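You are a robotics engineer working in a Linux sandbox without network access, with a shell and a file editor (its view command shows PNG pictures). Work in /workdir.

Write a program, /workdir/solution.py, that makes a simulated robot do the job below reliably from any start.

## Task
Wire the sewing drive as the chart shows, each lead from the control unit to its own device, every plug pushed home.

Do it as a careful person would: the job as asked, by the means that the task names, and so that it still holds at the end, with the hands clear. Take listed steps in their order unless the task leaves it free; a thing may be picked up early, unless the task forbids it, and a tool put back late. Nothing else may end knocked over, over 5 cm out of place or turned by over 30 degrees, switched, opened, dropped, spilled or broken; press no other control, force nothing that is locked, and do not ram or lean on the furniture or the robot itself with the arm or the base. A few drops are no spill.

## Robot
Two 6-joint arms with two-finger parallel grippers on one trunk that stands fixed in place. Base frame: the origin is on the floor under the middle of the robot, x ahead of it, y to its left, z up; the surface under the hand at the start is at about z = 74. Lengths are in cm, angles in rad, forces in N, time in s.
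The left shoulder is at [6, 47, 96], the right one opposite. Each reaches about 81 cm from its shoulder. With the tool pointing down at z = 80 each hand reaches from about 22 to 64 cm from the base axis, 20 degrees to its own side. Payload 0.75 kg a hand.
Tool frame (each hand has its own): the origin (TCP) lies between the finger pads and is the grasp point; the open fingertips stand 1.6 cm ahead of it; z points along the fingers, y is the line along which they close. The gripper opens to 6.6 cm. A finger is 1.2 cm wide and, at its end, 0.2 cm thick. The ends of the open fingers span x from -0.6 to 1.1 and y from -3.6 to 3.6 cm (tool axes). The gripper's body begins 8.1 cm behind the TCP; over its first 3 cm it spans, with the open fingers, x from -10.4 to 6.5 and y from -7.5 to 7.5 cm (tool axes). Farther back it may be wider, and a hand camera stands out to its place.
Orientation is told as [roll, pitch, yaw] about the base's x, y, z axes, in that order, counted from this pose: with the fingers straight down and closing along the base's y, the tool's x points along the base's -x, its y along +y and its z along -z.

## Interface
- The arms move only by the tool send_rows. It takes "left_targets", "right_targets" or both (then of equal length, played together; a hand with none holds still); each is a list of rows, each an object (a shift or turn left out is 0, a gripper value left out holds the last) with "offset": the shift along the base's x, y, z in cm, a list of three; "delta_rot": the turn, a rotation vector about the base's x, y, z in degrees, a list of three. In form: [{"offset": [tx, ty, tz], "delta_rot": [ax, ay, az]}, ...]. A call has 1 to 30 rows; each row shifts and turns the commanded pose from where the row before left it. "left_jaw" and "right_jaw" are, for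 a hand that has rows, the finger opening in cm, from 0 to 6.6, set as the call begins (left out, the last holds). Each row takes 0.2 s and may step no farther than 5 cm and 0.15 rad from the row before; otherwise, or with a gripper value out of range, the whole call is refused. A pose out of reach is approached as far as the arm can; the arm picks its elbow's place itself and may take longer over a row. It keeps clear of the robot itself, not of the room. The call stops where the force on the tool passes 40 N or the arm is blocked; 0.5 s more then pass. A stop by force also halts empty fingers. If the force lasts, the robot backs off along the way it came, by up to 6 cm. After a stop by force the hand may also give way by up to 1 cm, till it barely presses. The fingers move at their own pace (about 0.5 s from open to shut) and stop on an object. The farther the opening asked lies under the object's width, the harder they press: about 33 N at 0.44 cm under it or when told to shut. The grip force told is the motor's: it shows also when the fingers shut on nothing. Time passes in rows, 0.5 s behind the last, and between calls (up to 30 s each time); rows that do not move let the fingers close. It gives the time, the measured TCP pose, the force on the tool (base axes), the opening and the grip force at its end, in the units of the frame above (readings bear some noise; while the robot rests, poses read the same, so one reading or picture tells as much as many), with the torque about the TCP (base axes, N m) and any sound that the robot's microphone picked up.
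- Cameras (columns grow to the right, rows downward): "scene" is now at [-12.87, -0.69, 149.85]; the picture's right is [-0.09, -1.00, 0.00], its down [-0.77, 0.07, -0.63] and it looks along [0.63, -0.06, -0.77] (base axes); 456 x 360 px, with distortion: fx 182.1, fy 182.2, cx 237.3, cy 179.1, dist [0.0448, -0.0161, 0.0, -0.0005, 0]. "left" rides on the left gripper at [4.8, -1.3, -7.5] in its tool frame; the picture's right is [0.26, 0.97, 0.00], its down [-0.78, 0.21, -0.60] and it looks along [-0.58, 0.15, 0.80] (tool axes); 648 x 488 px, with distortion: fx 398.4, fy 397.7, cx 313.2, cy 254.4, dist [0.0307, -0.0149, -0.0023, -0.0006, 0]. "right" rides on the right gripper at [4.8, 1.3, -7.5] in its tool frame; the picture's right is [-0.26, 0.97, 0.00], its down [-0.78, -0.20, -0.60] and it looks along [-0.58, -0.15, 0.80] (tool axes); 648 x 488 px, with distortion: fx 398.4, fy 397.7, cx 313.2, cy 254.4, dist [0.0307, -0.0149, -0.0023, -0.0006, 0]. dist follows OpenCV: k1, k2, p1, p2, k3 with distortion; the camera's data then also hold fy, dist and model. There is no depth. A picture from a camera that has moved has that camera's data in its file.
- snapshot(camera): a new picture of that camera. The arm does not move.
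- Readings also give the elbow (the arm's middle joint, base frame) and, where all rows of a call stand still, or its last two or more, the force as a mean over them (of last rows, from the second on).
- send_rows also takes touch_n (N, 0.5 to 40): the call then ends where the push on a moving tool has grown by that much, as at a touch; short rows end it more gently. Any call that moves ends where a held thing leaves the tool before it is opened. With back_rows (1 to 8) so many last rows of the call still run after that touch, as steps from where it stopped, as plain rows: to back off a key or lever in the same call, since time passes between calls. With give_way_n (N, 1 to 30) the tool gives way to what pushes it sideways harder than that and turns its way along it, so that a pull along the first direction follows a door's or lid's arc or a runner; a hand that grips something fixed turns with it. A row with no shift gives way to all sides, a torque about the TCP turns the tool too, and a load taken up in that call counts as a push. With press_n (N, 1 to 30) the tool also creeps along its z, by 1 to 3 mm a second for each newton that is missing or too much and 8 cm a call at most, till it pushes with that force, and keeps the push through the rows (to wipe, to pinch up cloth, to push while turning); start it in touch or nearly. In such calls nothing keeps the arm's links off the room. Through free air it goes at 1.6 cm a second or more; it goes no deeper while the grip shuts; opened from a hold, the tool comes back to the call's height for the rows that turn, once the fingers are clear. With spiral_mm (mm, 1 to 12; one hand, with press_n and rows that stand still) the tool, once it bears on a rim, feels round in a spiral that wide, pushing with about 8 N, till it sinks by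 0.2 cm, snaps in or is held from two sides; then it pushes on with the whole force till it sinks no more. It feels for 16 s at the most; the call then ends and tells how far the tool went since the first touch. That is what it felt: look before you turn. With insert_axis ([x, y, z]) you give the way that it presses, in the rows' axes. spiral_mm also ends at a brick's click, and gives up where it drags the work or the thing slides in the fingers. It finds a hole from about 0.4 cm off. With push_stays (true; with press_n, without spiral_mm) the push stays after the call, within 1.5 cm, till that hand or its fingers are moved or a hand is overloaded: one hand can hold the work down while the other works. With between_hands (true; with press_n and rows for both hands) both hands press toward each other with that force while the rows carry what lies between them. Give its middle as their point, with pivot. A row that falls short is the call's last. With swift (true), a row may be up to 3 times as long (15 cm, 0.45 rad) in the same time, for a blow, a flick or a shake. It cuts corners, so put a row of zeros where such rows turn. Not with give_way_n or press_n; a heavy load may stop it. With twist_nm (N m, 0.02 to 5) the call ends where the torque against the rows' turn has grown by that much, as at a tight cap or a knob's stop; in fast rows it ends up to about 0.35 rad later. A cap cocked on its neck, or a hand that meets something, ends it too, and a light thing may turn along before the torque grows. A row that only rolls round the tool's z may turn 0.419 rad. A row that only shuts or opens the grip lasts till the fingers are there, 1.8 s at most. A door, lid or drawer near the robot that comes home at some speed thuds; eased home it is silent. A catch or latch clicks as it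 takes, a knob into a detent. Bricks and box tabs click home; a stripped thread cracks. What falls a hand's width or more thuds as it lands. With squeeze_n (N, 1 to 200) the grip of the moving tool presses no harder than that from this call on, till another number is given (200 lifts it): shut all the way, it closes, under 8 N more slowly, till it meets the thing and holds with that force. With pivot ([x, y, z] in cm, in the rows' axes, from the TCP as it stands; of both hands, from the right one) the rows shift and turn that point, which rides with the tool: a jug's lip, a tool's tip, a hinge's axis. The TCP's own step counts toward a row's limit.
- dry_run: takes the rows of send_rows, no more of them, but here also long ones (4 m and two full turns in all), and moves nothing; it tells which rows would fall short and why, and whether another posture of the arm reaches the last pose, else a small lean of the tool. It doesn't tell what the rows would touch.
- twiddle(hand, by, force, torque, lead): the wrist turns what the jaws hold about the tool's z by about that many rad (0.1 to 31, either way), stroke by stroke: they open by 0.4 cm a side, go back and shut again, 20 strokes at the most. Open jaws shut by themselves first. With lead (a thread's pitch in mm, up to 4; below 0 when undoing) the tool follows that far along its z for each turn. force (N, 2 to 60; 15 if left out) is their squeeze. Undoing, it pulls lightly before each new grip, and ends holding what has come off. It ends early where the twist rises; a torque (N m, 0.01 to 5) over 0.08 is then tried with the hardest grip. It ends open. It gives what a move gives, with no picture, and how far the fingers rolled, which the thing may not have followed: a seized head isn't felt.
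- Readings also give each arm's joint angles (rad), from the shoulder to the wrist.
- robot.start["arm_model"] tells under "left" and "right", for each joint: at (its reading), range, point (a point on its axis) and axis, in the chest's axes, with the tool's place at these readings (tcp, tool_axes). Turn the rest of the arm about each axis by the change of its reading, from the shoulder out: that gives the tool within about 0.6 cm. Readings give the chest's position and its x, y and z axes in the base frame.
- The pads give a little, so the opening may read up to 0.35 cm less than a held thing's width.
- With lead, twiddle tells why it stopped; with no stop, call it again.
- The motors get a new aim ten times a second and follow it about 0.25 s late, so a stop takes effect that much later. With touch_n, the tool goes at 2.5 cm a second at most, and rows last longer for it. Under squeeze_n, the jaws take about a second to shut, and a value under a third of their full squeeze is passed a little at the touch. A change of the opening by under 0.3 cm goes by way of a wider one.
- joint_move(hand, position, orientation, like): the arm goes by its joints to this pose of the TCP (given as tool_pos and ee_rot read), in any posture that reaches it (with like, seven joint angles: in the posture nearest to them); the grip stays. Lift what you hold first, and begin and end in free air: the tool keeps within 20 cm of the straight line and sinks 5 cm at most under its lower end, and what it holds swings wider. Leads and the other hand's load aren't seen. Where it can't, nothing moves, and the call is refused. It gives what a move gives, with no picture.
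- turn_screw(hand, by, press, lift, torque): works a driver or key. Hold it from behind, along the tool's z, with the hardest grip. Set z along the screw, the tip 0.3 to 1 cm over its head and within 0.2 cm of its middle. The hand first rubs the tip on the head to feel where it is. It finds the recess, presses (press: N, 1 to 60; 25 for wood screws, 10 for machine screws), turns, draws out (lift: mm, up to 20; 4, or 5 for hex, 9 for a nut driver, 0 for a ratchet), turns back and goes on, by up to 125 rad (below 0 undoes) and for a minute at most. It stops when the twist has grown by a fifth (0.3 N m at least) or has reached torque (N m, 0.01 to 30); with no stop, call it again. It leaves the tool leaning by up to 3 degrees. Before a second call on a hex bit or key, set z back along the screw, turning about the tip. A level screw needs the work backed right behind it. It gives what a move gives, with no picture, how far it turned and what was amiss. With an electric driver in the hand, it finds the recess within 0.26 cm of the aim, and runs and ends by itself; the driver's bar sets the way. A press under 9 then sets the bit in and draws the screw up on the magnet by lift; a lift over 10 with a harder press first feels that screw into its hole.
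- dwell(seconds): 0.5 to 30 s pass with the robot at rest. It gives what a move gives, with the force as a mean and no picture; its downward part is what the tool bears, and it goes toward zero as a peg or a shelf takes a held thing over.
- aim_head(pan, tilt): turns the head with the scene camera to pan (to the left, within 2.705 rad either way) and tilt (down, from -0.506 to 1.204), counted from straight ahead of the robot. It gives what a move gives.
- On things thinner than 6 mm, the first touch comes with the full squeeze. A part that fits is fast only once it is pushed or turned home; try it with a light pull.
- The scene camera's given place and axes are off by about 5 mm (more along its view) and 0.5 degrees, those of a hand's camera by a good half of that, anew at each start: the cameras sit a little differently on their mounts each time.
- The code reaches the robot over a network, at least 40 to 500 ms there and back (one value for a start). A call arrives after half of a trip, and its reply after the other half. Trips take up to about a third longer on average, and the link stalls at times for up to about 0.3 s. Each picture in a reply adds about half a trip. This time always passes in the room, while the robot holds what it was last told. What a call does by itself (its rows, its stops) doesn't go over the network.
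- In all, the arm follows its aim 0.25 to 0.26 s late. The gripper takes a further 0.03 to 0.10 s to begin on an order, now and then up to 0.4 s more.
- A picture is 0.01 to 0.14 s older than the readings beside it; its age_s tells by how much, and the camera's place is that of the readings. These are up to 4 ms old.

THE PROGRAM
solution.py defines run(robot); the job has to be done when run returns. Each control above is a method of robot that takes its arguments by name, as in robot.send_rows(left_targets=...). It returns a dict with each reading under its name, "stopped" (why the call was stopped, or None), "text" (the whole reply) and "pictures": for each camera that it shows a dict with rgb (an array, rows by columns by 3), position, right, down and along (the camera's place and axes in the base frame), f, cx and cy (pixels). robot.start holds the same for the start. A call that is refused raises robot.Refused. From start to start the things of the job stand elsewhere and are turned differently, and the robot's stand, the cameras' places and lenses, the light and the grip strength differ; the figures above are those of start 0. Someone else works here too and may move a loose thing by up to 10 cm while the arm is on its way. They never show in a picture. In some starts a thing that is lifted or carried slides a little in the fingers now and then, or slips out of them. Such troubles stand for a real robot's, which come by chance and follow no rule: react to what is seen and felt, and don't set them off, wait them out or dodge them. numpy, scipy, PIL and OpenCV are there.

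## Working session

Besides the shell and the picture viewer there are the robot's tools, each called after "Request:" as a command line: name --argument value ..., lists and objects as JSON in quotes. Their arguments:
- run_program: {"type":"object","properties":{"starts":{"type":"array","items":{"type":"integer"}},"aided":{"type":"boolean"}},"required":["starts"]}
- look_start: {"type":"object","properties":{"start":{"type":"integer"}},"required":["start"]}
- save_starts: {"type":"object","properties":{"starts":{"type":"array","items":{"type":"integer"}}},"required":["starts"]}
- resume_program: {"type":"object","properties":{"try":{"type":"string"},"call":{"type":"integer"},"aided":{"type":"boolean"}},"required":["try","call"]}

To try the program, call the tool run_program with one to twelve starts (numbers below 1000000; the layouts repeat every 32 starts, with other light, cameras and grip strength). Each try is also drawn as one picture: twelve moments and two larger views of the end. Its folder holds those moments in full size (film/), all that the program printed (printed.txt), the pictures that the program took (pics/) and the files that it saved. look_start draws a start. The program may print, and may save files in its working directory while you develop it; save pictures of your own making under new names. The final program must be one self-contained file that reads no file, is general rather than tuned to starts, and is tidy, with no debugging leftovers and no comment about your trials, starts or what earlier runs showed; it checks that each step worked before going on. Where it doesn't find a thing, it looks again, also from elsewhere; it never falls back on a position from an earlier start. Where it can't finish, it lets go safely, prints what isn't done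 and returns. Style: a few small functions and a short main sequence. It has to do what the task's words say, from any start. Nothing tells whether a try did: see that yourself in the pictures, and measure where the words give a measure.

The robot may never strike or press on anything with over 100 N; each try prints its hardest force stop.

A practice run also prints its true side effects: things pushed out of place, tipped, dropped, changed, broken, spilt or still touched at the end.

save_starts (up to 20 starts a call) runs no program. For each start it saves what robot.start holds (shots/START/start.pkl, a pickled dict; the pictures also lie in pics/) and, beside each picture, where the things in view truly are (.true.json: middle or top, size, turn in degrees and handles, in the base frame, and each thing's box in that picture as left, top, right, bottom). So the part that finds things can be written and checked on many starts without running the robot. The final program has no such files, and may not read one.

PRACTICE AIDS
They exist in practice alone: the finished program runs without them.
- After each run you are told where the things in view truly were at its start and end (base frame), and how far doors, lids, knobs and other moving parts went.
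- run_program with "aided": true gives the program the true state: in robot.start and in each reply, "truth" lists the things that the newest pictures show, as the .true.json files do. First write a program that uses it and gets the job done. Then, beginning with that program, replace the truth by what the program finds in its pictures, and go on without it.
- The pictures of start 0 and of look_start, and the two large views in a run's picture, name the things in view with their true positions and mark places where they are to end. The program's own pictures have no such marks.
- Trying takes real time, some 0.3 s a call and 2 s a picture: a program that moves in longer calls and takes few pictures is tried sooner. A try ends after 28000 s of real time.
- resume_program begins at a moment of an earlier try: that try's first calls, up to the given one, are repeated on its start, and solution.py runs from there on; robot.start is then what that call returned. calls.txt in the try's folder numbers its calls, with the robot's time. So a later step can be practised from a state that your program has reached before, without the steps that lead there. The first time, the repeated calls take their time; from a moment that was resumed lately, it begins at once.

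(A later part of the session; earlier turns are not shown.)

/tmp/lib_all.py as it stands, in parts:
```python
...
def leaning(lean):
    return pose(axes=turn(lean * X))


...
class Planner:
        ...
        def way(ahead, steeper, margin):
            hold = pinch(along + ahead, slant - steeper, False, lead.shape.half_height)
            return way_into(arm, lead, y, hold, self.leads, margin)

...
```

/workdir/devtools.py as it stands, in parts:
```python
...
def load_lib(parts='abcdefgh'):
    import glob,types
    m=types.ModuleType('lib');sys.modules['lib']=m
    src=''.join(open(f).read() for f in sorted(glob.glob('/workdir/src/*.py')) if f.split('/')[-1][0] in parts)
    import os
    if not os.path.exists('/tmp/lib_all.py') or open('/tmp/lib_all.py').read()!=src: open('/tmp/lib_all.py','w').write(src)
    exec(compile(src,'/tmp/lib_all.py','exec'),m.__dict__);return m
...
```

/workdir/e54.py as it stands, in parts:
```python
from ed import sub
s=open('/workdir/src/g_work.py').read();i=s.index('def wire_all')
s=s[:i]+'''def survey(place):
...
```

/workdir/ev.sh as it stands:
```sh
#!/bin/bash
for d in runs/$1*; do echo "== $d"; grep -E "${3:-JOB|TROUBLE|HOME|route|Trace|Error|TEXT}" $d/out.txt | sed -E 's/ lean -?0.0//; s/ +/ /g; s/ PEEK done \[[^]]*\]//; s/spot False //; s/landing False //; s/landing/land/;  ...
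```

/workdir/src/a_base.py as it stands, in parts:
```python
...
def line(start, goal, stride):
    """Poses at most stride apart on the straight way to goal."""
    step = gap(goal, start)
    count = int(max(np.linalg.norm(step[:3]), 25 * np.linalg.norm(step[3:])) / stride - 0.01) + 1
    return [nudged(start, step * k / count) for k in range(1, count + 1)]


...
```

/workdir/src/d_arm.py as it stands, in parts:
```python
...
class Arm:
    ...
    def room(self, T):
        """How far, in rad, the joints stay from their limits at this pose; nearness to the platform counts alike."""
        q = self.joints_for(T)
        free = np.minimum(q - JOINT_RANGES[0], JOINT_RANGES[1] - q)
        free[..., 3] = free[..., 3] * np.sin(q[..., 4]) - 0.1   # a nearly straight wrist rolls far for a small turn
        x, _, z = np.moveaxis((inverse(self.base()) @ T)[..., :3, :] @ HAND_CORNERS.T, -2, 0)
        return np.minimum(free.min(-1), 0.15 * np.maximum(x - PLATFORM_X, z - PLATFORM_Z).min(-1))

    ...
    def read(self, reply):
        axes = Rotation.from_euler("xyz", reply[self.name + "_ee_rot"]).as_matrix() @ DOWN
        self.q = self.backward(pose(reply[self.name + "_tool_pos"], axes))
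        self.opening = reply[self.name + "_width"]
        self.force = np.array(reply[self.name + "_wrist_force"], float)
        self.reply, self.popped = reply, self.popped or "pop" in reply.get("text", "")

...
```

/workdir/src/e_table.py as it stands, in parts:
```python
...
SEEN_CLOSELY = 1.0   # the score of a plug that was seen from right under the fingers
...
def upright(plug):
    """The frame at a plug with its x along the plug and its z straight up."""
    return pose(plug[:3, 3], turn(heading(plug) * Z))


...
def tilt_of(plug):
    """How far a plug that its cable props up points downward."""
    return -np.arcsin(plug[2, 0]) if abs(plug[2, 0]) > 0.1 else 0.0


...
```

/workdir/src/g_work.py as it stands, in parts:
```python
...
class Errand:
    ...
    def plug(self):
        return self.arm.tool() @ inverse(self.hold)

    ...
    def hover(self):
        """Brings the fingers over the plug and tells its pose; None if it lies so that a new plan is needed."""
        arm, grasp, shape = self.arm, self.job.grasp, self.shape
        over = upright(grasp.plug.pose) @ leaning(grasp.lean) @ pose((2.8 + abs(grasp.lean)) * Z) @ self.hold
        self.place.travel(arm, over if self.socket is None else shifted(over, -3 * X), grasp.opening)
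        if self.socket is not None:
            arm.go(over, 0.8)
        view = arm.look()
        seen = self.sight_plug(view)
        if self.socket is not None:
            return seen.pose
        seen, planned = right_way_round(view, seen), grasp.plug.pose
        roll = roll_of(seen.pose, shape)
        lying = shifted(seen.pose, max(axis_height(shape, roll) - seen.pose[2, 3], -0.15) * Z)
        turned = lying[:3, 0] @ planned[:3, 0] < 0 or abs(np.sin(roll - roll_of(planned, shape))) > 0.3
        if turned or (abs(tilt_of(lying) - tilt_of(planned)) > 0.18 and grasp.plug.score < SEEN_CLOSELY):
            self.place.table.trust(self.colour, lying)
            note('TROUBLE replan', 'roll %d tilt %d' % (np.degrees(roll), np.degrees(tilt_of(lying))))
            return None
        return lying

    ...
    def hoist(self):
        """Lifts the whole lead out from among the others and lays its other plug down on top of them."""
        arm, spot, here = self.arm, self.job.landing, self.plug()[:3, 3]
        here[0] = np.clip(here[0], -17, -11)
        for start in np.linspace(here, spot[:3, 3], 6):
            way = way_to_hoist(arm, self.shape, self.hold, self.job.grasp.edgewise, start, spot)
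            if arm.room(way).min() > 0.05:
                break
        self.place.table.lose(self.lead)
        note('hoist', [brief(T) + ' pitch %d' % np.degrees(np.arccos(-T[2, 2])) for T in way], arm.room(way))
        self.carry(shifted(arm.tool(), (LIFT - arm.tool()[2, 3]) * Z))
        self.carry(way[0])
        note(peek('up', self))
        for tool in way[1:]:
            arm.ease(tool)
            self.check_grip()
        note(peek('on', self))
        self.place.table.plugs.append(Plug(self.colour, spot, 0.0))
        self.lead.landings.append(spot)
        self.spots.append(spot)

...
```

```bash
cd /workdir && cp -r src src_v10 && cat ed.py && python - <<'E'
from ed import *
import re
p='src/g_work.py';s=open(p).read()
a="""            if arm.room(way).min() > 0.05:
                break
        self.place.table.lose"""
b="""            if arm.room(way).min() > 0.05 and arm.room(np.array(line(way[0], way[1], 3))).min() > -0.08:
                break
        self.place.table.lose"""
assert s.count(a)==1;s=s.replace(a,b)
a="""        if turned or (abs(tilt_of(lying) - tilt_of(planned)) > 0.18 and grasp.plug.score < SEEN_CLOSELY):
"""
b="""        tilted = abs(tilt_of(lying) - tilt_of(planned)) > 0.18
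        cramped = arm.room(upright(lying) @ leaning(grasp.lean) @ self.hold) < -0.02
        if turned or ((tilted or cramped) and grasp.plug.score < SEEN_CLOSELY):
"""
assert s.count(a)==1;s=s.replace(a,b)
s=s.replace("""note('TROUBLE replan', 'roll""","""note('TROUBLE replan', 'cramped' * int(cramped), 'roll""")
open(p,'w').write(s)
E
grep -n "SEEN_CLOSELY" src/*.py; cat src/e_table.py
```

```text
def sub(f,a,b):
    f='/workdir/src/'+f if '/' not in f else f
    s=open(f).read();assert s.count(a)==1,(f,a,s.count(a));open(f,'w').write(s.replace(a,b))
def between(f,a,b,new):
    p='/workdir/src/'+f;s=open(p).read();assert s.count(a)==1,(a,s.count(a));i=s.index(a);j=s.index(b,i);open(p,'w').write(s[:i]+new+s[j:])
src/e_table.py:3:SEEN_CLOSELY = 1.0   # the score of a plug that was seen from right under the fingers
src/e_table.py:109:        self.plugs.append(Plug(colour, lying, SEEN_CLOSELY))
src/e_table.py:150:                     and (self.is_fresh(p) or p.score == SEEN_CLOSELY)]
src/g_work.py:292:        if turned or ((tilted or cramped) and grasp.plug.score < SEEN_CLOSELY):
# ---------------------------------------------------------------- what lies on the table

SEEN_CLOSELY = 1.0   # the score of a plug that was seen from right under the fingers


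class Lead:
    """A lead, the sockets that it belongs in (by their y), and those in which its plugs are home."""

    def __init__(self, colour, circuit):
        self.colour, self.circuit, self.shape = colour, circuit, SHAPES[circuit.kind]
        self.sockets, self.home = (circuit.unit_y, circuit.device.y), set()
        self.setbacks = 0   # how often it was handled since one of its plugs last went home
        self.landings = []   # where its other plug was laid down after hoisting it

    def empty_sockets(self):
        return [y for y in self.sockets if y not in self.home]

    def place_name(self, y):
        return f"{self.circuit.name} socket of the " + ("control unit" if y == self.circuit.unit_y else "device")


def home_pose(y, roll=0.0):
    return pose((-BODY_END, y, SOCKET_Z), turn(roll * X))


def heading(plugs):
    return np.arctan2(plugs[..., 1, 0], plugs[..., 0, 0])


def upright(plug):
    """The frame at a plug with its x along the plug and its z straight up."""
    return pose(plug[:3, 3], turn(heading(plug) * Z))


def roll_of(plug, shape):
    """How far a plug is rolled from lying flat, up to a quarter turn either way."""
    return 0.0 if shape.round else wrap(2 * np.arctan2(plug[2, 1], plug[2, 2])) / 2


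def tilt_of(plug):
    """How far a plug that its cable props up points downward."""
    return -np.arcsin(plug[2, 0]) if abs(plug[2, 0]) > 0.1 else 0.0


def axis_height(shape, roll):
    return shape.half_width * abs(np.sin(roll)) + shape.half_height * abs(np.cos(roll))


def plug_in_socket(view, lead, y):
    """The plug that sticks in a socket, straight or else pulled askew; None if this picture shows none."""
    home, shape = home_pose(y), lead.shape
    if view.project(apply(home, shape.body))[1].mean() < 0.8:
        return None
    seen = fit_plug(view, lead.colour, shape, home, (1.0, 0.08, 0.08, 0.3 if shape.round else 0.05, 0.05, 0.05),
                    [(-out, 0, 0, 0, 0, 0) for out in np.arange(0, shape.tip, 0.6)])
    note('home fit', lead.colour, y, seen.score, gap(seen.pose, home) * [1, 1, 1, 57, 57, 57], truth_gap(seen))
    if seen.score > 0.3 and np.linalg.norm(gap(seen.pose, home)[1:3]) < 0.5:
        return seen
    askew = [home @ pose(BODY_END * X, turn(np.array(tilt))) @ pose(-(BODY_END + 0.3) * X)
             for tilt in ((0, 0, 0.25), (0, 0, -0.25), (0, -0.25, 0), (0, 0.25, 0))]
    fits = [fit_plug(view, lead.colour, shape, T, (0.4, 0.2, 0.2, 0.1, 0.12, 0.12)) for T in askew]
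    seen = max(fits, key=lambda fit: fit.score)
    note('askew fit', lead.colour, y, seen.score, gap(seen.pose, home) * [1, 1, 1, 57, 57, 57], truth_gap(seen))
    return seen if seen.score > 0.6 and seen.pose[2, 3] > SOCKET_Z - 0.7 else None


def whole(shape):
    """Corners of a plug's parts: its body, its boot and its tip."""
    return [shape.body, BOOT, rod((BODY_END, 0.35), (BODY_END + shape.tip, 0.35))]


def cells_of(points):
    return np.round((points[..., :2] - TABLE_CORNER) / CELL).astype(np.int32)[..., ::-1]


def covered(image, frames, along, across, step=CELL):
    """The marked area of a map in two strips, on either side of the x axis of a frame or of a stack of them."""
    xs, ys = np.arange(*along, step), np.arange(*across, step)
    xs, ys = [grid.ravel() for grid in np.meshgrid(xs, np.r_[ys, -ys])]
    points = np.swapaxes(frames[..., [0, 1, 3]] @ np.array([xs, ys, np.ones_like(xs)]), -1, -2)
    values = View.sample(image, cells_of(points).reshape(-1, len(xs), 2))
    return values.sum(1).reshape(frames.shape[:-2]) * step ** 2


class Table:
    """The loose plugs and the cables on the table, as the newest pictures have them."""

    def __init__(self, leads):
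        self.leads = leads
        self.cables = {colour: np.zeros(TABLE_GRID.shape[:2], bool) for colour in COLOURS}
        self.plugs = []
        self.disturb()

    def disturb(self):
        """From now on, nothing counts as freshly seen."""
        self.fresh, self.seen = [], np.zeros(TABLE_GRID.shape[:2], np.float32)

    def is_fresh(self, plug):
        return any(plug is p for p in self.fresh)

    def forget(self, plug):
        self.plugs = [p for p in self.plugs if p is not plug]

    def lose(self, lead):
        self.plugs = [p for p in self.plugs if p.colour != lead.colour]

    def trust(self, colour, lying):
        """Notes a plug's pose from a close look, which looks from above do not overrule while it stays there."""
        self.plugs.append(Plug(colour, lying, SEEN_CLOSELY))
        self.fresh.append(self.plugs[-1])

    def loose(self, lead):
        return [p for p in self.plugs if p.colour == lead.colour]

    def shows_cable(self, lead, place):
        return (np.linalg.norm(TABLE_GRID[self.cables[lead.colour]][:, :2] - place, axis=1) < 10).sum() > 20

    def update(self, view):
        eye, camera = view.camera[:3, 3], inverse(view.camera)
        for lead in self.leads.values():
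            for y in lead.home:
                view.hide(apply(camera @ home_pose(y), np.r_[lead.shape.body, BOOT]), 3)
        rays = eye - TABLE_GRID
        pixels, known = view.project(TABLE_GRID)
        known &= (TABLE_GRID[..., 0] < -0.4) & (np.hypot(rays[..., 0], rays[..., 1]) < 1.5 * rays[..., 2])
        shares = {colour: view.sample(view.shares[colour], pixels) for colour in COLOURS}
        shares["white"] *= ON_TABLE
        anything = np.max(list(shares.values()), axis=0)
        for colour, lead in self.leads.items():
            share = shares[colour]
            if lead.empty_sockets():
                found = detect_plugs(share, known & (anything < share + 0.5), colour, lead.shape, eye)
                found = [right_way_round(view, plug) for plug in found]
                self.merge(lead, found, known)
                for plug, part in product(found, (1.08 * lead.shape.body, BOOT)):
                    cv2.fillConvexPoly(share, cells_of(shadow(apply(plug.pose, part), eye)), 0)
            self.cables[colour][known] = share[known] > 0.6
        for plug in self.plugs:   # a metal tip looks like white cable
            tip = rod((BODY_END, 0.6), (BODY_END + self.leads[plug.colour].shape.tip + 0.3, 0.6))
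            cv2.fillConvexPoly(self.cables["white"].view(np.uint8), cells_of(shadow(apply(plug.pose, tip), eye)), 0)
        self.seen[known] = 1

    def merge(self, lead, found, known):
        """Takes a picture's plugs of one lead in place of those that it should have shown."""
        def in_sight(plug):
            columns, rows = cells_of(apply(plug.pose, 1.3 * lead.shape.body)).T
            return known[np.clip(rows, 0, len(known) - 1), np.clip(columns, 0, known.shape[1] - 1)].all()

        confirmed = [p for p in self.loose(lead) if any(apart(p.pose, f.pose) < 1.5 for f in found)
                     and (self.is_fresh(p) or p.score == SEEN_CLOSELY)]
        old = confirmed + [p for p in self.loose(lead) if not in_sight(p)]
        self.fresh += found + confirmed
        kept = []
        for plug in sorted(found + old, key=lambda p: -p.score - 0.25 * self.is_fresh(p)):
            if all(apart(plug.pose, p.pose) > 1.5 for p in kept):
                kept.append(plug)
        self.lose(lead)
        self.plugs += kept[:len(lead.empty_sockets())]

    def crowd(self, but):
        """Maps of the cables and of the loose plugs, without this one plug or this whole lead.

        A finished lead counts more, since its loop stands above the table and can be pulled out.
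        """
        cables = np.max([self.cables[c] * np.float32(1 if lead.empty_sockets() else 1.5)
                         for c, lead in self.leads.items() if lead is not but], axis=0)
        plugs = np.zeros_like(cables)
        for plug in self.plugs:
            lead = self.leads[plug.colour]
            for part in whole(lead.shape) if plug is not but and lead is not but else ():
                cv2.fillConvexPoly(plugs, cv2.convexHull(cells_of(apply(plug.pose, part))), 1)
        return cables, plugs
```

```bash
cd /workdir && cp final.py final_v10.py && cp stub.py solution.py && cat stub.py && python -c "
from devtools import *
load_lib()"; df -h /workdir | tail -1
```

```text
import os
os.environ['OPENBLAS_NUM_THREADS']='1'
import sys; sys.path.insert(0,'/workdir')
from devrun import run
/dev/vda        252G  5.8G   76G   8% /
```

Request:
run_program --starts '[48,49,50,51,52,53,83,115,82,85]' --aided true

```text
start 48: the program ran to its end; ended at 1196 s after 649 calls; force stops 4, the hardest at 40 N; side effects: none; picture: runs/034_start48/film.png
truly, at the start (base frame, cm): yellow lead middle [35.3, -33.4, 74.4]; yellow plug middle [35.4, -47.3, 74.7], turned -172.0 degrees; yellow plug middle [39.2, -46.8, 74.7], turned -172.0 degrees; red lead middle [31.7, -51.9, 74.3]; red plug middle [28.8, -39.3, 74.7], turned 5.0 degrees; red plug middle [32.6, -39.0, 74.7], turned 5.0 degrees; blue lead middle [33.6, 11.5, 74.3]; blue plug middle [33.4, -1.9, 74.7], turned -166.0 degrees; blue plug middle [37.1, -0.9, 74.7], turned -166.0 degrees; green lead middle [28.8, 4.4, 74.3]; green plug middle [24.7, 16.2, 74.7], turned 31.0 degrees; green plug middle [27.9, 18.2, 74.7], turned 31.0 degrees; white lead middle [30.5, -19.0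, 74.4]; white plug middle [25.3, -7.1, 74.7], turned 16.0 degrees; white plug middle [29.0, -6.2, 74.7], turned 15.0 degrees; wiring chart middle [64.9, -16.5, 87.3], turned -90.0 degrees
truly, at the end (base frame, cm): yellow lead middle [37.5, 11.4, 76.8]; yellow plug middle [46.9, -3.6, 77.2], turned 90.0 degrees; yellow plug middle [46.9, 25.0, 77.2], turned -89.0 degrees; red lead middle [35.5, 1.0, 75.3]; red plug middle [45.9, -7.7, 77.2], turned -93.0 degrees; red plug middle [45.9, 10.4, 77.2], turned -88.0 degrees; blue lead middle [38.9, -25.4, 76.5]; blue plug middle [46.0, -32.0, 77.2], turned -90.0 degrees; blue plug middle [46.0, -12.0, 77.2], turned 91.0 degrees; green lead middle [36.5, -29.5, 75.6]; green plug middle [47.0, -42.5, 77.2], turned -90.0 degrees; green plug middle [46.9, -16.2, 77.2], turned 90.0 degrees; white lead middle [39.2, -35.9, 77.4]; white plug middle [45.9, -20.4, 77.2], turned 90.0 degrees; white plug middle [45.9, -51.5, 77.2], turned 91.0 degrees
the yellow plug sits too awkwardly in the fingers
all plugs are home

start 49: the program ran to its end; ended at 1346 s after 635 calls; force stops 0; side effects: none; picture: runs/034_start49/film.png
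truly, at the start (base frame, cm): yellow lead middle [42.9, -19.5, 74.3]; yellow plug middle [44.0, -33.5, 74.7], turned -168.0 degrees; yellow plug middle [47.7, -32.6, 74.7], turned -168.0 degrees; red lead middle [34.5, -48.0, 74.3]; red plug middle [32.7, -35.3, 74.7], turned -1.0 degrees; red plug middle [36.5, -35.3, 74.7], turned -1.0 degrees; blue lead middle [40.0, 26.9, 74.3]; blue plug middle [41.9, 15.0, 74.7], turned -157.0 degrees; blue plug middle [44.6, 13.8, 74.7], turned -169.0 degrees; green lead middle [36.5, 23.5, 74.5]; green plug middle [42.2, 35.4, 75.0], turned -41.0 degrees; green plug middle [46.8, 34.0, 74.8], turned -33.0 degrees; white lead middle [33.4, -16.6, 74.3]; white plug middle [36.7, -4.1, 74.7], turned -23.0 degrees; white plug middle [40.2, -5.6, 74.7], turned -23.0 degrees; wiring chart middle [69.6, -11.5, 87.3], turned -91.0 degrees
truly, at the end (base frame, cm): yellow lead middle [40.8, 15.2, 75.7]; yellow plug middle [52.0, 30.0, 77.2], turned -90.0 degrees; yellow plug middle [51.9, 1.4, 77.2], turned 91.0 degrees; red lead middle [42.1, 6.7, 75.5]; red plug middle [50.8, 15.5, 77.1], turned -89.0 degrees; red plug middle [50.9, -2.8, 77.2], turned -90.0 degrees; blue lead middle [40.7, -17.8, 76.4]; blue plug middle [51.1, -7.1, 77.2], turned -88.0 degrees; blue plug middle [51.0, -27.0, 77.2], turned 90.0 degrees; green lead middle [40.4, -23.8, 77.6]; green plug middle [51.9, -11.2, 77.2], turned -90.0 degrees; green plug middle [52.0, -37.5, 77.2], turned 90.0 degrees; white lead middle [43.2, -30.2, 76.6]; white plug middle [51.0, -46.5, 77.1], turned -89.0 degrees; white plug middle [51.0, -15.4, 77.2], turned -90.0 degrees
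the green plug sits too awkwardly in the fingers
all plugs are home

start 50: the program ran to its end; ended at 1494 s after 765 calls; force stops 0; side effects: none; picture: runs/034_start50/film.png
truly, at the start (base frame, cm): yellow lead middle [49.3, -18.3, 74.3]; yellow plug middle [43.6, -29.9, 74.7], turned 144.0 degrees; yellow plug middle [46.7, -32.1, 74.7], turned 143.0 degrees; red lead middle [30.0, -35.4, 74.3]; red plug middle [30.7, -22.5, 74.7], turned -12.0 degrees; red plug middle [34.4, -23.3, 74.7], turned -12.0 degrees; blue lead middle [38.0, 27.2, 74.3]; blue plug middle [44.5, 15.7, 74.7], turned -143.0 degrees; blue plug middle [47.5, 18.0, 74.7], turned -142.0 degrees; green lead middle [33.0, 36.0, 74.4]; green plug middle [37.9, 49.1, 74.7], turned -27.0 degrees; green plug middle [41.2, 47.3, 74.7], turned -29.0 degrees; white lead middle [34.9, -3.0, 74.3]; white plug middle [33.5, 9.8, 74.7], turned -2.0 degrees; white plug middle [37.3, 9.7, 74.7], turned -2.0 degrees; wiring chart middle [69.9, -1.5, 87.3], turned -90.0 degrees
truly, at the end (base frame, cm): yellow lead middle [40.7, 25.9, 75.6]; yellow plug middle [52.0, 40.0, 77.2], turned 91.0 degrees; yellow plug middle [51.9, 11.4, 77.2], turned 90.0 degrees; red lead middle [41.4, 15.7, 76.3]; red plug middle [50.9, 7.2, 77.2], turned -91.0 degrees; red plug middle [50.8, 25.5, 77.2], turned 90.0 degrees; blue lead middle [43.4, -9.0, 76.1]; blue plug middle [51.1, -17.0, 77.2], turned -90.0 degrees; blue plug middle [51.1, 3.0, 77.2], turned -89.0 degrees; green lead middle [40.2, -13.8, 75.3]; green plug middle [51.9, -1.2, 77.2], turned -89.0 degrees; green plug middle [51.9, -27.5, 77.2], turned -90.0 degrees; white lead middle [41.2, -20.8, 75.6]; white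 plug middle [50.9, -5.4, 77.2], turned -89.0 degrees; white plug middle [50.9, -36.4, 77.3], turned -90.0 degrees
all plugs are home

start 51: the program ran to its end; ended at 1410 s after 776 calls; force stops 5, the hardest at 40 N; side effects: none; picture: runs/034_start51/film.png
truly, at the start (base frame, cm): yellow lead middle [41.4, -29.7, 74.3]; yellow plug middle [45.4, -43.1, 74.7], turned -154.0 degrees; yellow plug middle [48.8, -41.4, 74.7], turned -155.0 degrees; red lead middle [33.5, -49.2, 74.3]; red plug middle [36.2, -36.6, 74.7], turned -21.0 degrees; red plug middle [39.7, -37.9, 74.7], turned -21.0 degrees; blue lead middle [51.3, 22.1, 74.3]; blue plug middle [52.5, 12.4, 74.7], turned 152.0 degrees; blue plug middle [55.8, 10.6, 74.7], turned 152.0 degrees; green lead middle [48.9, 19.7, 74.4]; green plug middle [45.0, 32.0, 74.7], turned 28.0 degrees; green plug middle [48.3, 33.8, 74.7], turned 28.0 degrees; white lead middle [40.1, -16.9, 74.4]; white plug middle [40.1, -3.8, 74.7], turned -6.0 degrees; white plug middle [44.2, -4.7, 74.7], turned -12.0 degrees
truly, at the end (base frame, cm): yellow lead middle [46.0, 9.6, 75.2]; yellow plug middle [56.9, -3.6, 77.2], turned 89.0 degrees; yellow plug middle [57.0, 25.0, 77.2], turned -89.0 degrees; red lead middle [46.5, 2.1, 75.2]; red plug middle [55.8, -7.7, 77.1], turned -91.0 degrees; red plug middle [55.9, 10.5, 77.1], turned -90.0 degrees; blue lead middle [44.4, -23.7, 75.9]; blue plug middle [56.0, -32.0, 77.2], turned -90.0 degrees; blue plug middle [56.0, -12.0, 77.2], turned -90.0 degrees; green lead middle [45.5, -28.7, 75.8]; green plug middle [56.9, -16.2, 77.2], turned -90.0 degrees; green plug middle [56.9, -42.5, 77.2], turned 90.0 degrees; white lead middle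 [46.4, -35.6, 75.5]; white plug middle [55.9, -51.5, 77.2], turned -91.0 degrees; white plug middle [55.9, -20.4, 77.2], turned 90.0 degrees
the right arm fell short: out of reach
the fingers did not close squarely on the blue plug alone
the fingers did not close squarely on the blue plug alone
the yellow plug does not come out of its socket
the left arm fell short: stopped in row 5 (left hand): the force on the tool passed its limit at 40 N (the readings are from after the stop); the commanded pose is now the measured one
all plugs are home

start 52: the program ran to its end; ended at 1144 s after 621 calls; force stops 0; side effects: none; picture: runs/034_start52/film.png
truly, at the start (base frame, cm): yellow lead middle [44.0, -35.3, 74.4]; yellow plug middle [50.6, -47.5, 74.7], turned -159.0 degrees; red lead middle [31.0, -44.5, 74.3]; red plug middle [30.7, -31.6, 74.7], turned -7.0 degrees; red plug middle [34.5, -32.1, 74.7], turned -7.0 degrees; blue lead middle [48.2, 18.5, 74.4]; blue plug middle [43.9, 6.8, 74.7], turned 172.0 degrees; blue plug middle [47.3, 4.8, 74.7], turned 167.0 degrees; green lead middle [43.9, 25.9, 74.3]; green plug middle [38.8, 39.0, 74.7], turned 14.0 degrees; green plug middle [42.6, 39.7, 74.7], turned 12.0 degrees; white lead middle [40.8, -22.8, 74.4]; white plug middle [39.6, -9.7, 74.7], turned -5.0 degrees; white plug middle [43.6, -10.3, 74.7], turned 1.0 degrees; wiring chart middle [69.9, -11.5, 87.3], turned -90.0 degrees
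truly, at the end (base frame, cm): yellow lead middle [40.8, 15.8, 76.1]; yellow plug middle [51.9, 30.0, 77.2], turned 90.0 degrees; yellow plug middle [52.0, 1.4, 77.2], turned -91.0 degrees; red lead middle [40.6, 7.0, 75.7]; red plug middle [50.9, -2.7, 77.2], turned -92.0 degrees; red plug middle [50.9, 15.5, 77.1], turned -90.0 degrees; blue lead middle [41.1, -17.4, 75.7]; blue plug middle [51.1, -27.0, 77.2], turned 90.0 degrees; blue plug middle [51.0, -7.0, 77.2], turned 91.0 degrees; green lead middle [40.1, -24.5, 76.1]; green plug middle [51.9, -37.5, 77.2], turned 90.0 degrees; green plug middle [52.0, -11.2, 77.2], turned 91.0 degrees; white lead middle [41.9, -31.1, 76.0]; white plug middle [50.9, -46.5, 77.2], turned 87.0 degrees; white plug middle [50.9, -15.4, 77.2], turned -90.0 degrees
all plugs are home

start 53: the program ran to its end; ended at 1160 s after 641 calls; force stops 0; side effects: none; picture: runs/034_start53/film.png
truly, at the start (base frame, cm): yellow lead middle [37.3, -27.5, 74.3]; yellow plug middle [38.6, -41.5, 74.7], turned -162.0 degrees; yellow plug middle [42.2, -40.3, 74.7], turned -162.0 degrees; red lead middle [34.7, -39.3, 74.3]; red plug middle [29.4, -27.5, 74.7], turned 15.0 degrees; red plug middle [33.1, -26.5, 74.7], turned 15.0 degrees; blue lead middle [49.1, 26.0, 74.4]; blue plug middle [46.0, 13.7, 74.7], turned 165.0 degrees; blue plug middle [49.7, 12.8, 74.7], turned 165.0 degrees; green lead middle [42.3, 28.0, 74.3]; green plug middle [34.5, 39.5, 74.7], turned 26.0 degrees; green plug middle [37.9, 41.2, 74.7], turned 26.0 degrees; white lead middle [47.0, -14.1, 74.3]; white plug middle [44.2, -2.0, 74.7], turned 17.0 degrees; white plug middle [47.8, -0.9, 74.7], turned 17.0 degrees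; wiring chart middle [69.2, -6.3, 87.3], turned -87.0 degrees
truly, at the end (base frame, cm): yellow lead middle [40.5, 20.2, 76.4]; yellow plug middle [51.9, 35.0, 77.2], turned 91.0 degrees; yellow plug middle [51.9, 6.4, 77.2], turned 74.0 degrees; red lead middle [39.6, 9.7, 75.3]; red plug middle [50.9, 2.3, 77.2], turned -91.0 degrees; red plug middle [50.9, 20.5, 77.2], turned 90.0 degrees; blue lead middle [40.5, -14.4, 77.3]; blue plug middle [51.0, -2.0, 77.2], turned 90.0 degrees; green lead middle [40.6, -18.7, 75.6]; green plug middle [51.9, -6.2, 77.2], turned 90.0 degrees; white lead middle [41.4, -25.6, 76.1]; white plug middle [50.8, -41.5, 77.2], turned -89.0 degrees; white plug middle [50.9, -10.4, 77.1], turned 90.0 degrees
all plugs are home

start 83: the program ran to its end; ended at 1486 s after 804 calls; force stops 0; side effects: none; picture: runs/034_start83/film.png
truly, at the start (base frame, cm): yellow lead middle [41.4, -29.7, 74.3]; yellow plug middle [45.4, -43.1, 74.7], turned -154.0 degrees; yellow plug middle [48.8, -41.4, 74.7], turned -155.0 degrees; red lead middle [33.5, -49.2, 74.3]; red plug middle [36.2, -36.6, 74.7], turned -21.0 degrees; red plug middle [39.7, -37.9, 74.7], turned -21.0 degrees; blue lead middle [51.3, 22.1, 74.3]; blue plug middle [52.5, 12.4, 74.7], turned 152.0 degrees; blue plug middle [55.8, 10.6, 74.7], turned 152.0 degrees; green lead middle [48.9, 19.7, 74.4]; green plug middle [45.0, 32.0, 74.7], turned 28.0 degrees; green plug middle [48.3, 33.8, 74.7], turned 28.0 degrees; white lead middle [40.1, -16.9, 74.4]; white plug middle [40.1, -3.8, 74.7], turned -6.0 degrees; white plug middle [44.2, -4.7, 74.7], turned -12.0 degrees; wiring chart middle [74.3, -16.1, 87.3], turned -89.0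 degrees
truly, at the end (base frame, cm): yellow lead middle [46.9, 10.1, 76.8]; yellow plug middle [56.9, -3.6, 77.2], turned 90.0 degrees; yellow plug middle [57.0, 25.0, 77.2], turned -86.0 degrees; red lead middle [48.0, 4.6, 75.7]; red plug middle [55.9, -7.7, 77.2], turned -92.0 degrees; red plug middle [55.8, 10.3, 77.1], turned -86.0 degrees; blue lead middle [46.8, -24.7, 76.8]; blue plug middle [56.1, -32.0, 77.2], turned -90.0 degrees; blue plug middle [56.0, -12.0, 77.2], turned 90.0 degrees; green lead middle [45.5, -28.9, 75.8]; green plug middle [56.9, -42.5, 77.2], turned -90.0 degrees; green plug middle [57.0, -16.2, 77.2], turned 90.0 degrees; white lead middle [46.3, -35.7, 75.5]; white plug middle [56.0, -20.4, 77.2], turned -90.0 degrees; white plug middle [56.0, -51.5, 77.2], turned -90.0 degrees
the fingers did not close squarely on the blue plug alone
the fingers did not close squarely on the blue plug alone
the fingers did not close squarely on the blue plug alone
the fingers did not close squarely on the blue plug alone
the fingers did not close squarely on the blue plug alone
the fingers did not close squarely on the red plug alone
the yellow plug is no longer where it was seen
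the yellow plug sits too awkwardly in the fingers
all plugs are home

start 115: the program ran to its end; ended at 1484 s after 762 calls; force stops 0; side effects: none; picture: runs/034_start115/film.png
truly, at the start (base frame, cm): yellow lead middle [41.4, -29.7, 74.3]; yellow plug middle [45.4, -43.1, 74.7], turned -154.0 degrees; yellow plug middle [48.8, -41.4, 74.7], turned -155.0 degrees; red lead middle [33.5, -49.2, 74.3]; red plug middle [36.2, -36.6, 74.7], turned -21.0 degrees; red plug middle [39.7, -37.9, 74.7], turned -21.0 degrees; blue lead middle [51.3, 22.1, 74.3]; blue plug middle [52.5, 12.4, 74.7], turned 152.0 degrees; blue plug middle [55.8, 10.6, 74.7], turned 152.0 degrees; green lead middle [48.9, 19.7, 74.4]; green plug middle [45.0, 32.0, 74.7], turned 28.0 degrees; green plug middle [48.3, 33.8, 74.7], turned 28.0 degrees; white lead middle [40.1, -16.9, 74.4]; white plug middle [40.1, -3.8, 74.7], turned -6.0 degrees; white plug middle [44.2, -4.7, 74.7], turned -12.0 degrees
truly, at the end (base frame, cm): yellow lead middle [45.5, 10.7, 75.9]; yellow plug middle [56.9, 25.0, 77.2], turned 90.0 degrees; yellow plug middle [56.9, -3.6, 77.2], turned 90.0 degrees; red lead middle [48.1, 4.8, 75.7]; red plug middle [55.9, -7.7, 77.2], turned -94.0 degrees; red plug middle [55.8, 10.4, 77.2], turned -88.0 degrees; blue lead middle [45.5, -24.8, 75.9]; blue plug middle [56.0, -12.0, 77.2], turned 90.0 degrees; blue plug middle [56.0, -32.0, 77.2], turned -90.0 degrees; green lead middle [45.5, -28.9, 75.4]; green plug middle [56.9, -42.5, 77.2], turned -89.0 degrees; green plug middle [56.9, -16.2, 77.2], turned 90.0 degrees; white lead middle [46.5, -35.1, 75.6]; white plug middle [55.9, -51.5, 77.2], turned -91.0 degrees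; white plug middle [56.0, -20.4, 77.2], turned 89.0 degrees
the right arm fell short: out of reach
the right arm fell short: out of reach
the right arm fell short: out of reach
the fingers did not close squarely on the blue plug alone
all plugs are home

start 82: the program ran to its end; ended at 1243 s after 624 calls; force stops 0; side effects: none; picture: runs/034_start82/film.png
truly, at the start (base frame, cm): yellow lead middle [49.3, -18.3, 74.3]; yellow plug middle [43.6, -29.9, 74.7], turned 143.0 degrees; yellow plug middle [46.7, -32.2, 74.7], turned 143.0 degrees; red lead middle [30.0, -35.4, 74.3]; red plug middle [30.7, -22.5, 74.7], turned -12.0 degrees; red plug middle [34.4, -23.3, 74.7], turned -12.0 degrees; blue lead middle [38.1, 27.1, 74.3]; blue plug middle [44.5, 15.7, 74.7], turned -143.0 degrees; blue plug middle [47.5, 18.0, 74.7], turned -142.0 degrees; green lead middle [33.0, 36.0, 74.4]; green plug middle [37.9, 49.1, 74.7], turned -27.0 degrees; green plug middle [41.2, 47.2, 74.7], turned -29.0 degrees; white lead middle [34.9, -3.1, 74.3]; white plug middle [33.5, 9.8, 74.7], turned -2.0 degrees; white plug middle [37.3, 9.7, 74.7], turned -2.0 degrees; wiring chart middle [69.9, -1.5, 87.3], turned -90.0 degrees
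truly, at the end (base frame, cm): yellow lead middle [42.3, 27.0, 75.8]; yellow plug middle [51.9, 40.0, 77.2], turned 90.0 degrees; yellow plug middle [51.9, 11.4, 77.2], turned -90.0 degrees; red lead middle [43.7, 19.9, 76.2]; red plug middle [50.9, 25.5, 77.1], turned -90.0 degrees; red plug middle [50.9, 7.2, 77.2], turned 90.0 degrees; blue lead middle [43.5, -9.4, 76.5]; blue plug middle [51.0, -17.0, 77.2], turned -91.0 degrees; blue plug middle [51.1, 3.0, 77.2], turned -90.0 degrees; green lead middle [40.6, -14.2, 75.5]; green plug middle [51.9, -27.5, 77.2], turned -90.0 degrees; green plug middle [51.9, -1.2, 77.2], turned 89.0 degrees; white lead middle [41.2, -20.8, 75.9]; white plug middle [50.9, -5.4, 77.2], turned -90.0 degrees; white plug middle [50.9, -36.5, 77.3], turned -90.0 degrees
all plugs are home

start 85: the program ran to its end; ended at 1196 s after 643 calls; force stops 0; side effects: none; picture: runs/034_start85/film.png
truly, at the start (base frame, cm): yellow lead middle [37.3, -27.5, 74.3]; yellow plug middle [38.6, -41.5, 74.7], turned -162.0 degrees; yellow plug middle [42.2, -40.3, 74.7], turned -162.0 degrees; red lead middle [34.7, -39.3, 74.3]; red plug middle [33.1, -26.4, 74.7], turned 15.0 degrees; blue lead middle [49.1, 26.0, 74.4]; blue plug middle [46.0, 13.7, 74.7], turned 165.0 degrees; blue plug middle [49.7, 12.8, 74.7], turned 165.0 degrees; green lead middle [42.3, 28.0, 74.3]; green plug middle [34.4, 39.5, 74.7], turned 26.0 degrees; green plug middle [37.9, 41.2, 74.7], turned 26.0 degrees; white lead middle [47.0, -14.0, 74.3]; white plug middle [44.2, -2.0, 74.7], turned 17.0 degrees; white plug middle [47.8, -0.9, 74.7], turned 17.0 degrees; wiring chart middle [69.2, -6.3, 87.3], turned -87.0 degrees
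truly, at the end (base frame, cm): yellow lead middle [40.9, 19.9, 76.5]; yellow plug middle [51.9, 35.0, 77.2], turned 90.0 degrees; yellow plug middle [51.9, 6.4, 77.2], turned -79.0 degrees; red lead middle [39.0, 12.1, 75.8]; red plug middle [50.8, 2.3, 77.2], turned -92.0 degrees; red plug middle [50.8, 20.5, 77.2], turned 90.0 degrees; blue lead middle [42.3, -15.1, 77.2]; blue plug middle [51.1, -22.0, 77.2], turned -90.0 degrees; blue plug middle [51.0, -2.0, 77.2], turned 90.0 degrees; green lead middle [40.9, -19.0, 75.5]; green plug middle [52.0, -32.5, 77.2], turned -90.0 degrees; green plug middle [51.9, -6.2, 77.2], turned 90.0 degrees; white lead middle [41.4, -25.6, 76.1]; white plug middle [50.9, -41.5, 77.2], turned -90.0 degrees; white plug middle [50.9, -10.4, 77.2], turned 90.0 degrees
all plugs are home
```

```bash
cd /workdir; for s in 51 83 115; do ./ev.sh 034_start$s 190 "JOB|TROUBLE|route|Trace|Error|TEXT" | grep -v reversed; done
```

```text
== runs/034_start51
37 JOB right white cost 0.8 grasp 0.1 -0.10 pitch 20 from (-17.4 8.3 y 80) land (-12.0 -42.0 y -95) to -8.40
50 TEXT right hand out of reach, approached as far as the arm can: row 15 (row 15: the arm can't take that pose from this posture; short by 0.9 cm and 0.07 rad)
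50 TROUBLE short: out of reach
60 JOB right white cost 4.5 grasp 2.2 -0.10 pitch 10 from (-11.7 -45.1 y -90) land (-12.0 -6.0 y 95) to -39.50
102 JOB right white cost 0.2 grasp 0.1 -0.10 pitch 20 from (-14.1 -3.7 y 80) to -8.40
139 JOB left green cost 9.9 grasp 0.1 -0.10 pitch 20 from (-12.1 43.2 y 119) spot (-18.0 6.0 y -30) land (-12.0 26.0 y 101) to None
166 JOB right green cost 6.7 grasp 5.1 -0.95 pitch 40 from (-10.8 24.2 y 50) land (-17.0 2.0 y 103) to -30.50
220 JOB right green cost 1.0 grasp 0.1 -0.10 pitch 28 from (-19.5 -2.5 y 130) to -4.20
270 JOB left blue cost 16.9 grasp 3.7 -0.10 pitch 10 lean 0.2 crossed from (-4.9 24.6 y -120) spot (-18.0 14.3 y 29) land (-14.5 34.0 y 108) to None
277 TROUBLE the fingers did not close squarely on the blue plug alone
287 JOB left blue cost 17.4 grasp 5.6 -0.55 pitch 10 lean 0.2 from (-5.1 24.6 y -120) spot (-18.0 10.2 y 0) land (-14.5 30.0 y 108) to None
294 TROUBLE the fingers did not close squarely on the blue plug alone
303 JOB left blue cost 19.1 grasp 6.9 0.90 pitch 20 lean 0.2 from (-5.4 24.6 y -120) spot (-18.0 6.1 y -30) land (-14.5 26.0 y 108) to None
329 JOB right blue cost 2.3 grasp 0.6 -0.55 pitch 10 from (-18.3 6.2 y -40) land (-14.5 0.0 y 76) to -20.00
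372 JOB right blue cost 10.7 grasp 0.3 -0.10 pitch 20 edge from (-12.4 -2.5 1.0 yaw 80) roll -90 spot (-18.0 6.1 y 90) to None
374 TROUBLE replan roll 89 tilt -10
376 JOB right blue cost 11.8 grasp 0.3 -0.10 pitch 9 edge from (-12.4 -2.4 1.2 yaw 78) roll 89 spot (-18.0 6.1 y 90) to None
389 JOB right blue cost 5.2 grasp 2.5 -0.10 pitch 20 crossed from (-17.4 6.2 y 50) to 0.00
424 JOB right red cost 23.5 grasp 0.6 -0.10 pitch 40 from (-21.4 -24.6 y 70) land (-17.0 -28.0 y -103) to 4.20
473 JOB right red cost 16.3 grasp 2.1 -0.10 pitch -20 back from (-17.8 -24.9 y -69) spot (-18.0 18.1 y -120) to None
489 JOB left red cost 4.9 grasp 4.2 -0.55 pitch 35 crossed from (-12.4 17.4 y 0) to 22.50
491 TROUBLE replan roll -35 tilt 0
493 JOB left red cost 6.0 grasp 5.3 -0.55 pitch 40 lean -0.4 from (-12.5 17.4 1.2 yaw 0) roll -35 to 22.50
535 JOB right yellow cost 23.8 grasp 7.9 3.00 pitch 40 from (-12.4 -30.3 y -60) spot (-18.0 20.1 y 29) land (-17.0 0.0 y -87) to None
561 JOB left yellow cost 7.8 grasp 0.4 -0.55 pitch 28 from (-20.8 22.5 y 70) land (-17.0 32.0 y 80) to 8.40
611 TEXT stopped in row 1 (left hand): the force on the tool passed its limit at 40 N (the readings are from after the stop)
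612 TEXT stopped in row 3 (left hand): the force on the tool passed its limit at 40 N (the readings are from after the stop)
660 TEXT stopped in row 1 (left hand): the force on the tool passed its limit at 40 N (the readings are from after the stop)
661 TEXT stopped in row 3 (left hand): the force on the tool passed its limit at 40 N (the readings are from after the stop)
664 TEXT left hand out of reach, approached as far as the arm can: row 4 (row 4: joint 2 at its end (1 is at the shoulder); short by 0.5 cm and 0.017 rad)
668 TEXT left hand out of reach, approached as far as the arm can: row 1 (row 1: joint 2 at its end (1 is at the shoulder); short by 0.6 cm and 0.017 rad)
669 TROUBLE the yellow plug does not come out of its socket
672 TEXT stopped in row 5 (left hand): the force on the tool passed its limit at 40 N (the readings are from after the stop)
679 JOB right yellow cost 9.8 grasp 2.0 -0.55 pitch 40 from (-3.1 8.4 3.2 yaw -1) to 8.40
716 JOB left yellow cost 0.3 grasp 0.1 -0.10 pitch 20 from (-19.3 29.0 y 80) to 37.00
== runs/034_start83
37 JOB right white cost 0.8 grasp 0.1 -0.10 pitch 20 from (-17.4 8.4 y 80) land (-12.0 -42.0 y -95) to -8.40
78 JOB right white cost 0.6 grasp 0.1 -0.10 pitch 20 from (-9.9 -41.4 y -90) to -39.50
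119 JOB left green cost 9.9 grasp 0.1 -0.10 pitch 20 from (-12.1 43.2 y 119) spot (-18.0 6.0 y -30) land (-12.0 26.0 y 101) to None
146 JOB left green cost 11.1 grasp 0.1 -0.10 pitch 20 from (-23.1 8.7 y -120) spot (-18.0 6.0 y -30) land (-17.0 36.0 y 88) to None
172 JOB right green cost 2.8 grasp 1.5 -0.55 pitch 10 from (-18.6 5.7 y -80) land (-17.0 2.0 y 103) to -30.50
225 JOB right green cost 1.2 grasp 0.1 -0.10 pitch 20 from (-16.6 1.8 y 59) to -4.20
273 JOB left blue cost 14.8 grasp 1.7 -0.10 pitch 10 lean 0.2 from (-4.9 24.6 y -120) spot (-18.0 14.0 y 29) land (-14.5 34.0 y 108) to None
280 TROUBLE the fingers did not close squarely on the blue plug alone
288 JOB left blue cost 18.7 grasp 4.2 -0.55 pitch 0 lean 0.2 from (-4.9 24.6 y -120) spot (-18.0 14.0 y 29) land (-14.5 34.0 y 108) to None
296 TROUBLE the fingers did not close squarely on the blue plug alone
306 JOB left blue cost 19.8 grasp 7.2 0.90 pitch 20 lean 0.2 from (-5.2 24.6 y -120) spot (-18.0 6.1 y -30) land (-14.5 26.0 y 108) to None
314 TROUBLE the fingers did not close squarely on the blue plug alone
321 JOB left blue cost 26.4 grasp 12.2 0.90 pitch 20 lean 0.2 from (-5.2 24.6 y -120) spot (-18.0 10.0 y 0) land (-14.5 30.0 y 108) to None
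328 TROUBLE the fingers did not close squarely on the blue plug alone
336 JOB left blue cost 26.9 grasp 12.2 0.35 pitch 20 lean 0.2 from (-5.5 24.8 y -120) spot (-18.0 6.0 y -30) land (-14.5 26.0 y 108) to None
344 TROUBLE the fingers did not close squarely on the blue plug alone
354 JOB right red cost 22.2 grasp 0.4 -0.10 pitch 40 from (-21.3 -24.6 y 70) land (-10.0 -18.0 y -92) to 4.20
403 JOB right red cost 24.8 grasp 10.6 -0.55 pitch -20 back crossed from (-12.3 -25.5 y -80) spot (-18.0 6.0 y -90) to None
405 TROUBLE replan roll 29 tilt 0
409 JOB right red cost 21.9 grasp 6.6 -0.95 pitch -20 back lean 0.3 crossed from (-12.1 -25.4 1.1 yaw -73) roll 29 spot (-18.0 6.0 y -90) to None
424 JOB left red cost 1.2 grasp 0.4 -0.10 pitch 40 from (-18.7 5.7 y -90) to 22.50
432 TROUBLE the fingers did not close squarely on the red plug alone
438 JOB left red cost 1.3 grasp 0.6 -0.55 pitch 35 from (-15.6 4.7 y -80) to 22.50
478 JOB left blue cost 32.5 grasp 15.9 -0.95 pitch 10 lean 0.2 crossed from (-5.4 24.6 y -120) spot (-18.0 10.1 y 0) land (-14.5 30.0 y 108) to None
504 JOB right blue cost 9.2 grasp 6.1 -0.10 pitch 10 from (-17.8 10.4 y -29) land (-17.0 6.0 y 78) to -20.00
547 JOB right blue cost 1.3 grasp 0.3 -0.10 pitch 35 from (-18.3 1.8 y 130) to 0.00
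600 JOB right yellow cost 22.7 grasp 6.1 3.00 pitch 28 from (-9.3 -28.8 y -60) spot (-18.0 14.1 y 0) land (-17.0 -6.0 y -87) to None
602 TROUBLE the yellow plug is no longer where it was seen
623 JOB right yellow cost 28.1 grasp 10.3 3.00 pitch 35 from (-9.3 -28.8 y -60) spot (-18.0 14.1 y 0) land (-17.0 -6.0 y -87) to None
652 JOB left yellow cost 9.0 grasp 2.5 -0.55 pitch 40 from (-19.6 15.0 y -10) land (-17.0 38.0 y 76) to 8.40
670 TROUBLE the yellow plug sits too awkwardly in the fingers
681 JOB left yellow cost 7.5 grasp 0.7 -0.55 pitch 40 from (-14.1 36.6 y 70) land (-17.0 28.0 y 83) to 8.40
739 JOB left yellow cost 2.3 grasp 2.1 -0.10 pitch 20 crossed from (-16.5 23.0 y 20) to 37.00
== runs/034_start115
40 JOB right white cost 0.8 grasp 0.1 -0.10 pitch 20 from (-17.4 8.3 y 80) land (-12.0 -42.0 y -95) to -8.40
52 TEXT right hand out of reach, approached as far as the arm can: row 15 (row 15: the arm can't take that pose from this posture; short by 1.2 cm and 0.052 rad)
52 TROUBLE short: out of reach
60 JOB right white cost 2.1 grasp 1.4 -0.10 pitch 20 from (-13.0 -45.3 y -100) land (-12.0 -42.0 y -95) to -8.40
73 TEXT right hand out of reach, approached as far as the arm can: row 16 (row 16: the arm can't take that pose from this posture; short by 1.8 cm and 0.087 rad)
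73 TROUBLE short: out of reach
74 route 18 0.01
81 JOB right white cost 0.8 grasp 0.1 -0.10 pitch 20 from (-9.1 -45.1 y -69) land (-12.0 -42.0 y -95) to -8.40
94 TEXT right hand out of reach, approached as far as the arm can: row 14 (row 14: joint 4, 6 at its end (1 is at the shoulder); short by 1.8 cm and 0.105 rad)
94 TROUBLE short: out of reach
95 route 18 0.03
105 JOB right white cost 3.4 grasp 2.6 -0.55 pitch 10 from (-12.0 -45.6 y -90) land (-12.0 -6.0 y 95) to -39.50
150 JOB right white cost 0.1 grasp 0.1 -0.10 pitch 20 from (-14.2 -4.0 y 80) to -8.40
187 JOB left green cost 9.9 grasp 0.1 -0.10 pitch 20 from (-12.1 43.2 y 119) spot (-18.0 5.9 y -30) land (-12.0 26.0 y 102) to None
214 JOB right green cost 4.3 grasp 3.1 -0.55 pitch 10 from (-23.2 8.6 y -109) land (-17.0 2.0 y 103) to -30.50
269 JOB right green cost 1.2 grasp 0.1 -0.10 pitch 20 from (-16.8 2.9 y 70) to -4.20
314 JOB left blue cost 18.8 grasp 6.8 0.35 pitch 10 lean 0.2 from (-4.9 24.6 y -120) spot (-18.0 11.9 y 0) land (-14.5 32.0 y 108) to None
321 TROUBLE the fingers did not close squarely on the blue plug alone
329 JOB left blue cost 18.8 grasp 4.3 -0.10 pitch 0 lean 0.2 from (-4.9 24.6 y -120) spot (-18.0 13.9 y 29) land (-14.5 34.0 y 108) to None
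353 JOB left blue cost 14.0 grasp 0.5 -0.10 pitch 20 from (-18.4 26.4 y 0) spot (-18.0 5.9 y -30) land (-12.0 26.0 y 102) to None
382 JOB right blue cost 17.2 grasp 0.5 -0.10 pitch 20 edge from (-24.3 0.8 1.0 yaw -40) roll -90 spot (-18.0 6.0 y 90) land (-10.0 -18.0 y -71) to None
404 JOB right blue cost 4.1 grasp 2.3 -0.55 pitch 10 from (-19.2 4.7 y 80) land (-12.0 2.0 y 69) to -20.00
445 JOB right blue cost 6.1 grasp 3.5 -0.10 pitch 20 from (-8.7 -3.3 y 109) to 0.00
447 TROUBLE replan roll -33 tilt 20
449 JOB right blue cost 5.6 grasp 4.8 -0.10 pitch 40 lean -0.4 from (-9.0 -2.9 1.3 yaw 104) roll -33 to 0.00
488 JOB right red cost 21.9 grasp 0.4 -0.10 pitch 40 from (-21.4 -24.7 y 70) land (-17.0 -28.0 y -103) to 4.20
535 JOB right red cost 14.3 grasp 0.1 -0.10 pitch -20 back from (-16.9 -28.2 y -80) spot (-18.0 6.0 y -90) to None
549 JOB left red cost 1.1 grasp 0.4 -0.10 pitch 40 from (-18.0 5.6 y -90) to 22.50
593 JOB right yellow cost 18.5 grasp 2.7 -0.55 pitch 40 crossed from (-12.4 -30.1 y -60) spot (-18.0 24.0 y 29) land (-17.0 2.0 y -87) to None
624 JOB left yellow cost 7.6 grasp 0.6 -0.55 pitch 35 from (-17.7 3.3 y -80) land (-17.0 40.0 y 75) to 8.40
678 JOB left yellow cost 8.4 grasp 0.6 -0.10 pitch 0 back from (-21.3 37.7 y 149) spot (-10.5 31.9 y 90) to None
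692 JOB left yellow cost 0.8 grasp 0.8 -0.55 pitch 10 from (-12.1 31.8 y 119) to 37.00
695 TROUBLE replan roll 0 tilt -15
698 JOB left yellow cost 0.4 grasp 0.4 -0.55 pitch 4 from (-12.1 31.8 1.1 yaw 117) to 37.00
```

```bash
cd /workdir && grep -H "PEEK end" runs/034_start{53,85}/out.txt | cut -c1-420; grep -h "home fit yellow 8.4" runs/034_start{53,85}/out.txt
```

```text
runs/034_start53/out.txt:641 PEEK end None y(2.3 37.6 3.2 y-179 t90) y(0.8 9.1 3.2 y164 t90) r(-0.4 5.0 3.2 y-1 t90) r(0.5 23.2 3.2 y-180 t91) b(-1.5 -19.2 3.2 y0 t91) b(-0.6 0.7 3.2 y-180 t91) g(0.1 -3.5 3.2 y-180 t90) w(-2.8 -38.7 3.2 y1 t91) w(-1.1 -7.6 3.1 y-180 t92)
runs/034_start85/out.txt:643 PEEK end None y(2.3 37.6 3.2 y-180 t90) y(0.8 9.1 3.2 y11 t90) r(-0.5 5.1 3.2 y-2 t90) r(0.4 23.2 3.2 y-180 t91) b(-1.5 -19.2 3.2 y0 t90) b(-0.6 0.7 3.2 y-180 t90) g(-1.1 -29.8 3.2 y0 t90) g(0.1 -3.5 3.2 y-180 t90) w(-2.7 -38.7 3.2 y0 t91) w(-1.1 -7.6 3.2 y-180 t89)
578 home fit yellow 8.40 0.93 [-0.07  0.07  0.01 -0.03 -0.38 -0.9 ] vs truth [2.57 1.85 0.01] pitch -0.4 yaw -32.1
635 home fit yellow 8.40 0.83 [-0.12  0.01  0.04  0.09 -0.04 -1.14] vs truth [3.06 1.42 0.04] pitch -0.0 yaw -17.6
577 home fit yellow 8.40 0.95 [-0.09  0.01  0.01  1.11 -0.16  0.14] vs truth [-1.46  0.18  0.05] pitch 0.8 yaw -19.5
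637 home fit yellow 8.40 0.96 [-0.09 -0.    0.01  0.54 -0.53 -0.22] vs truth [-1.46 -0.35  0.01] pitch -0.5 yaw -8.2
```

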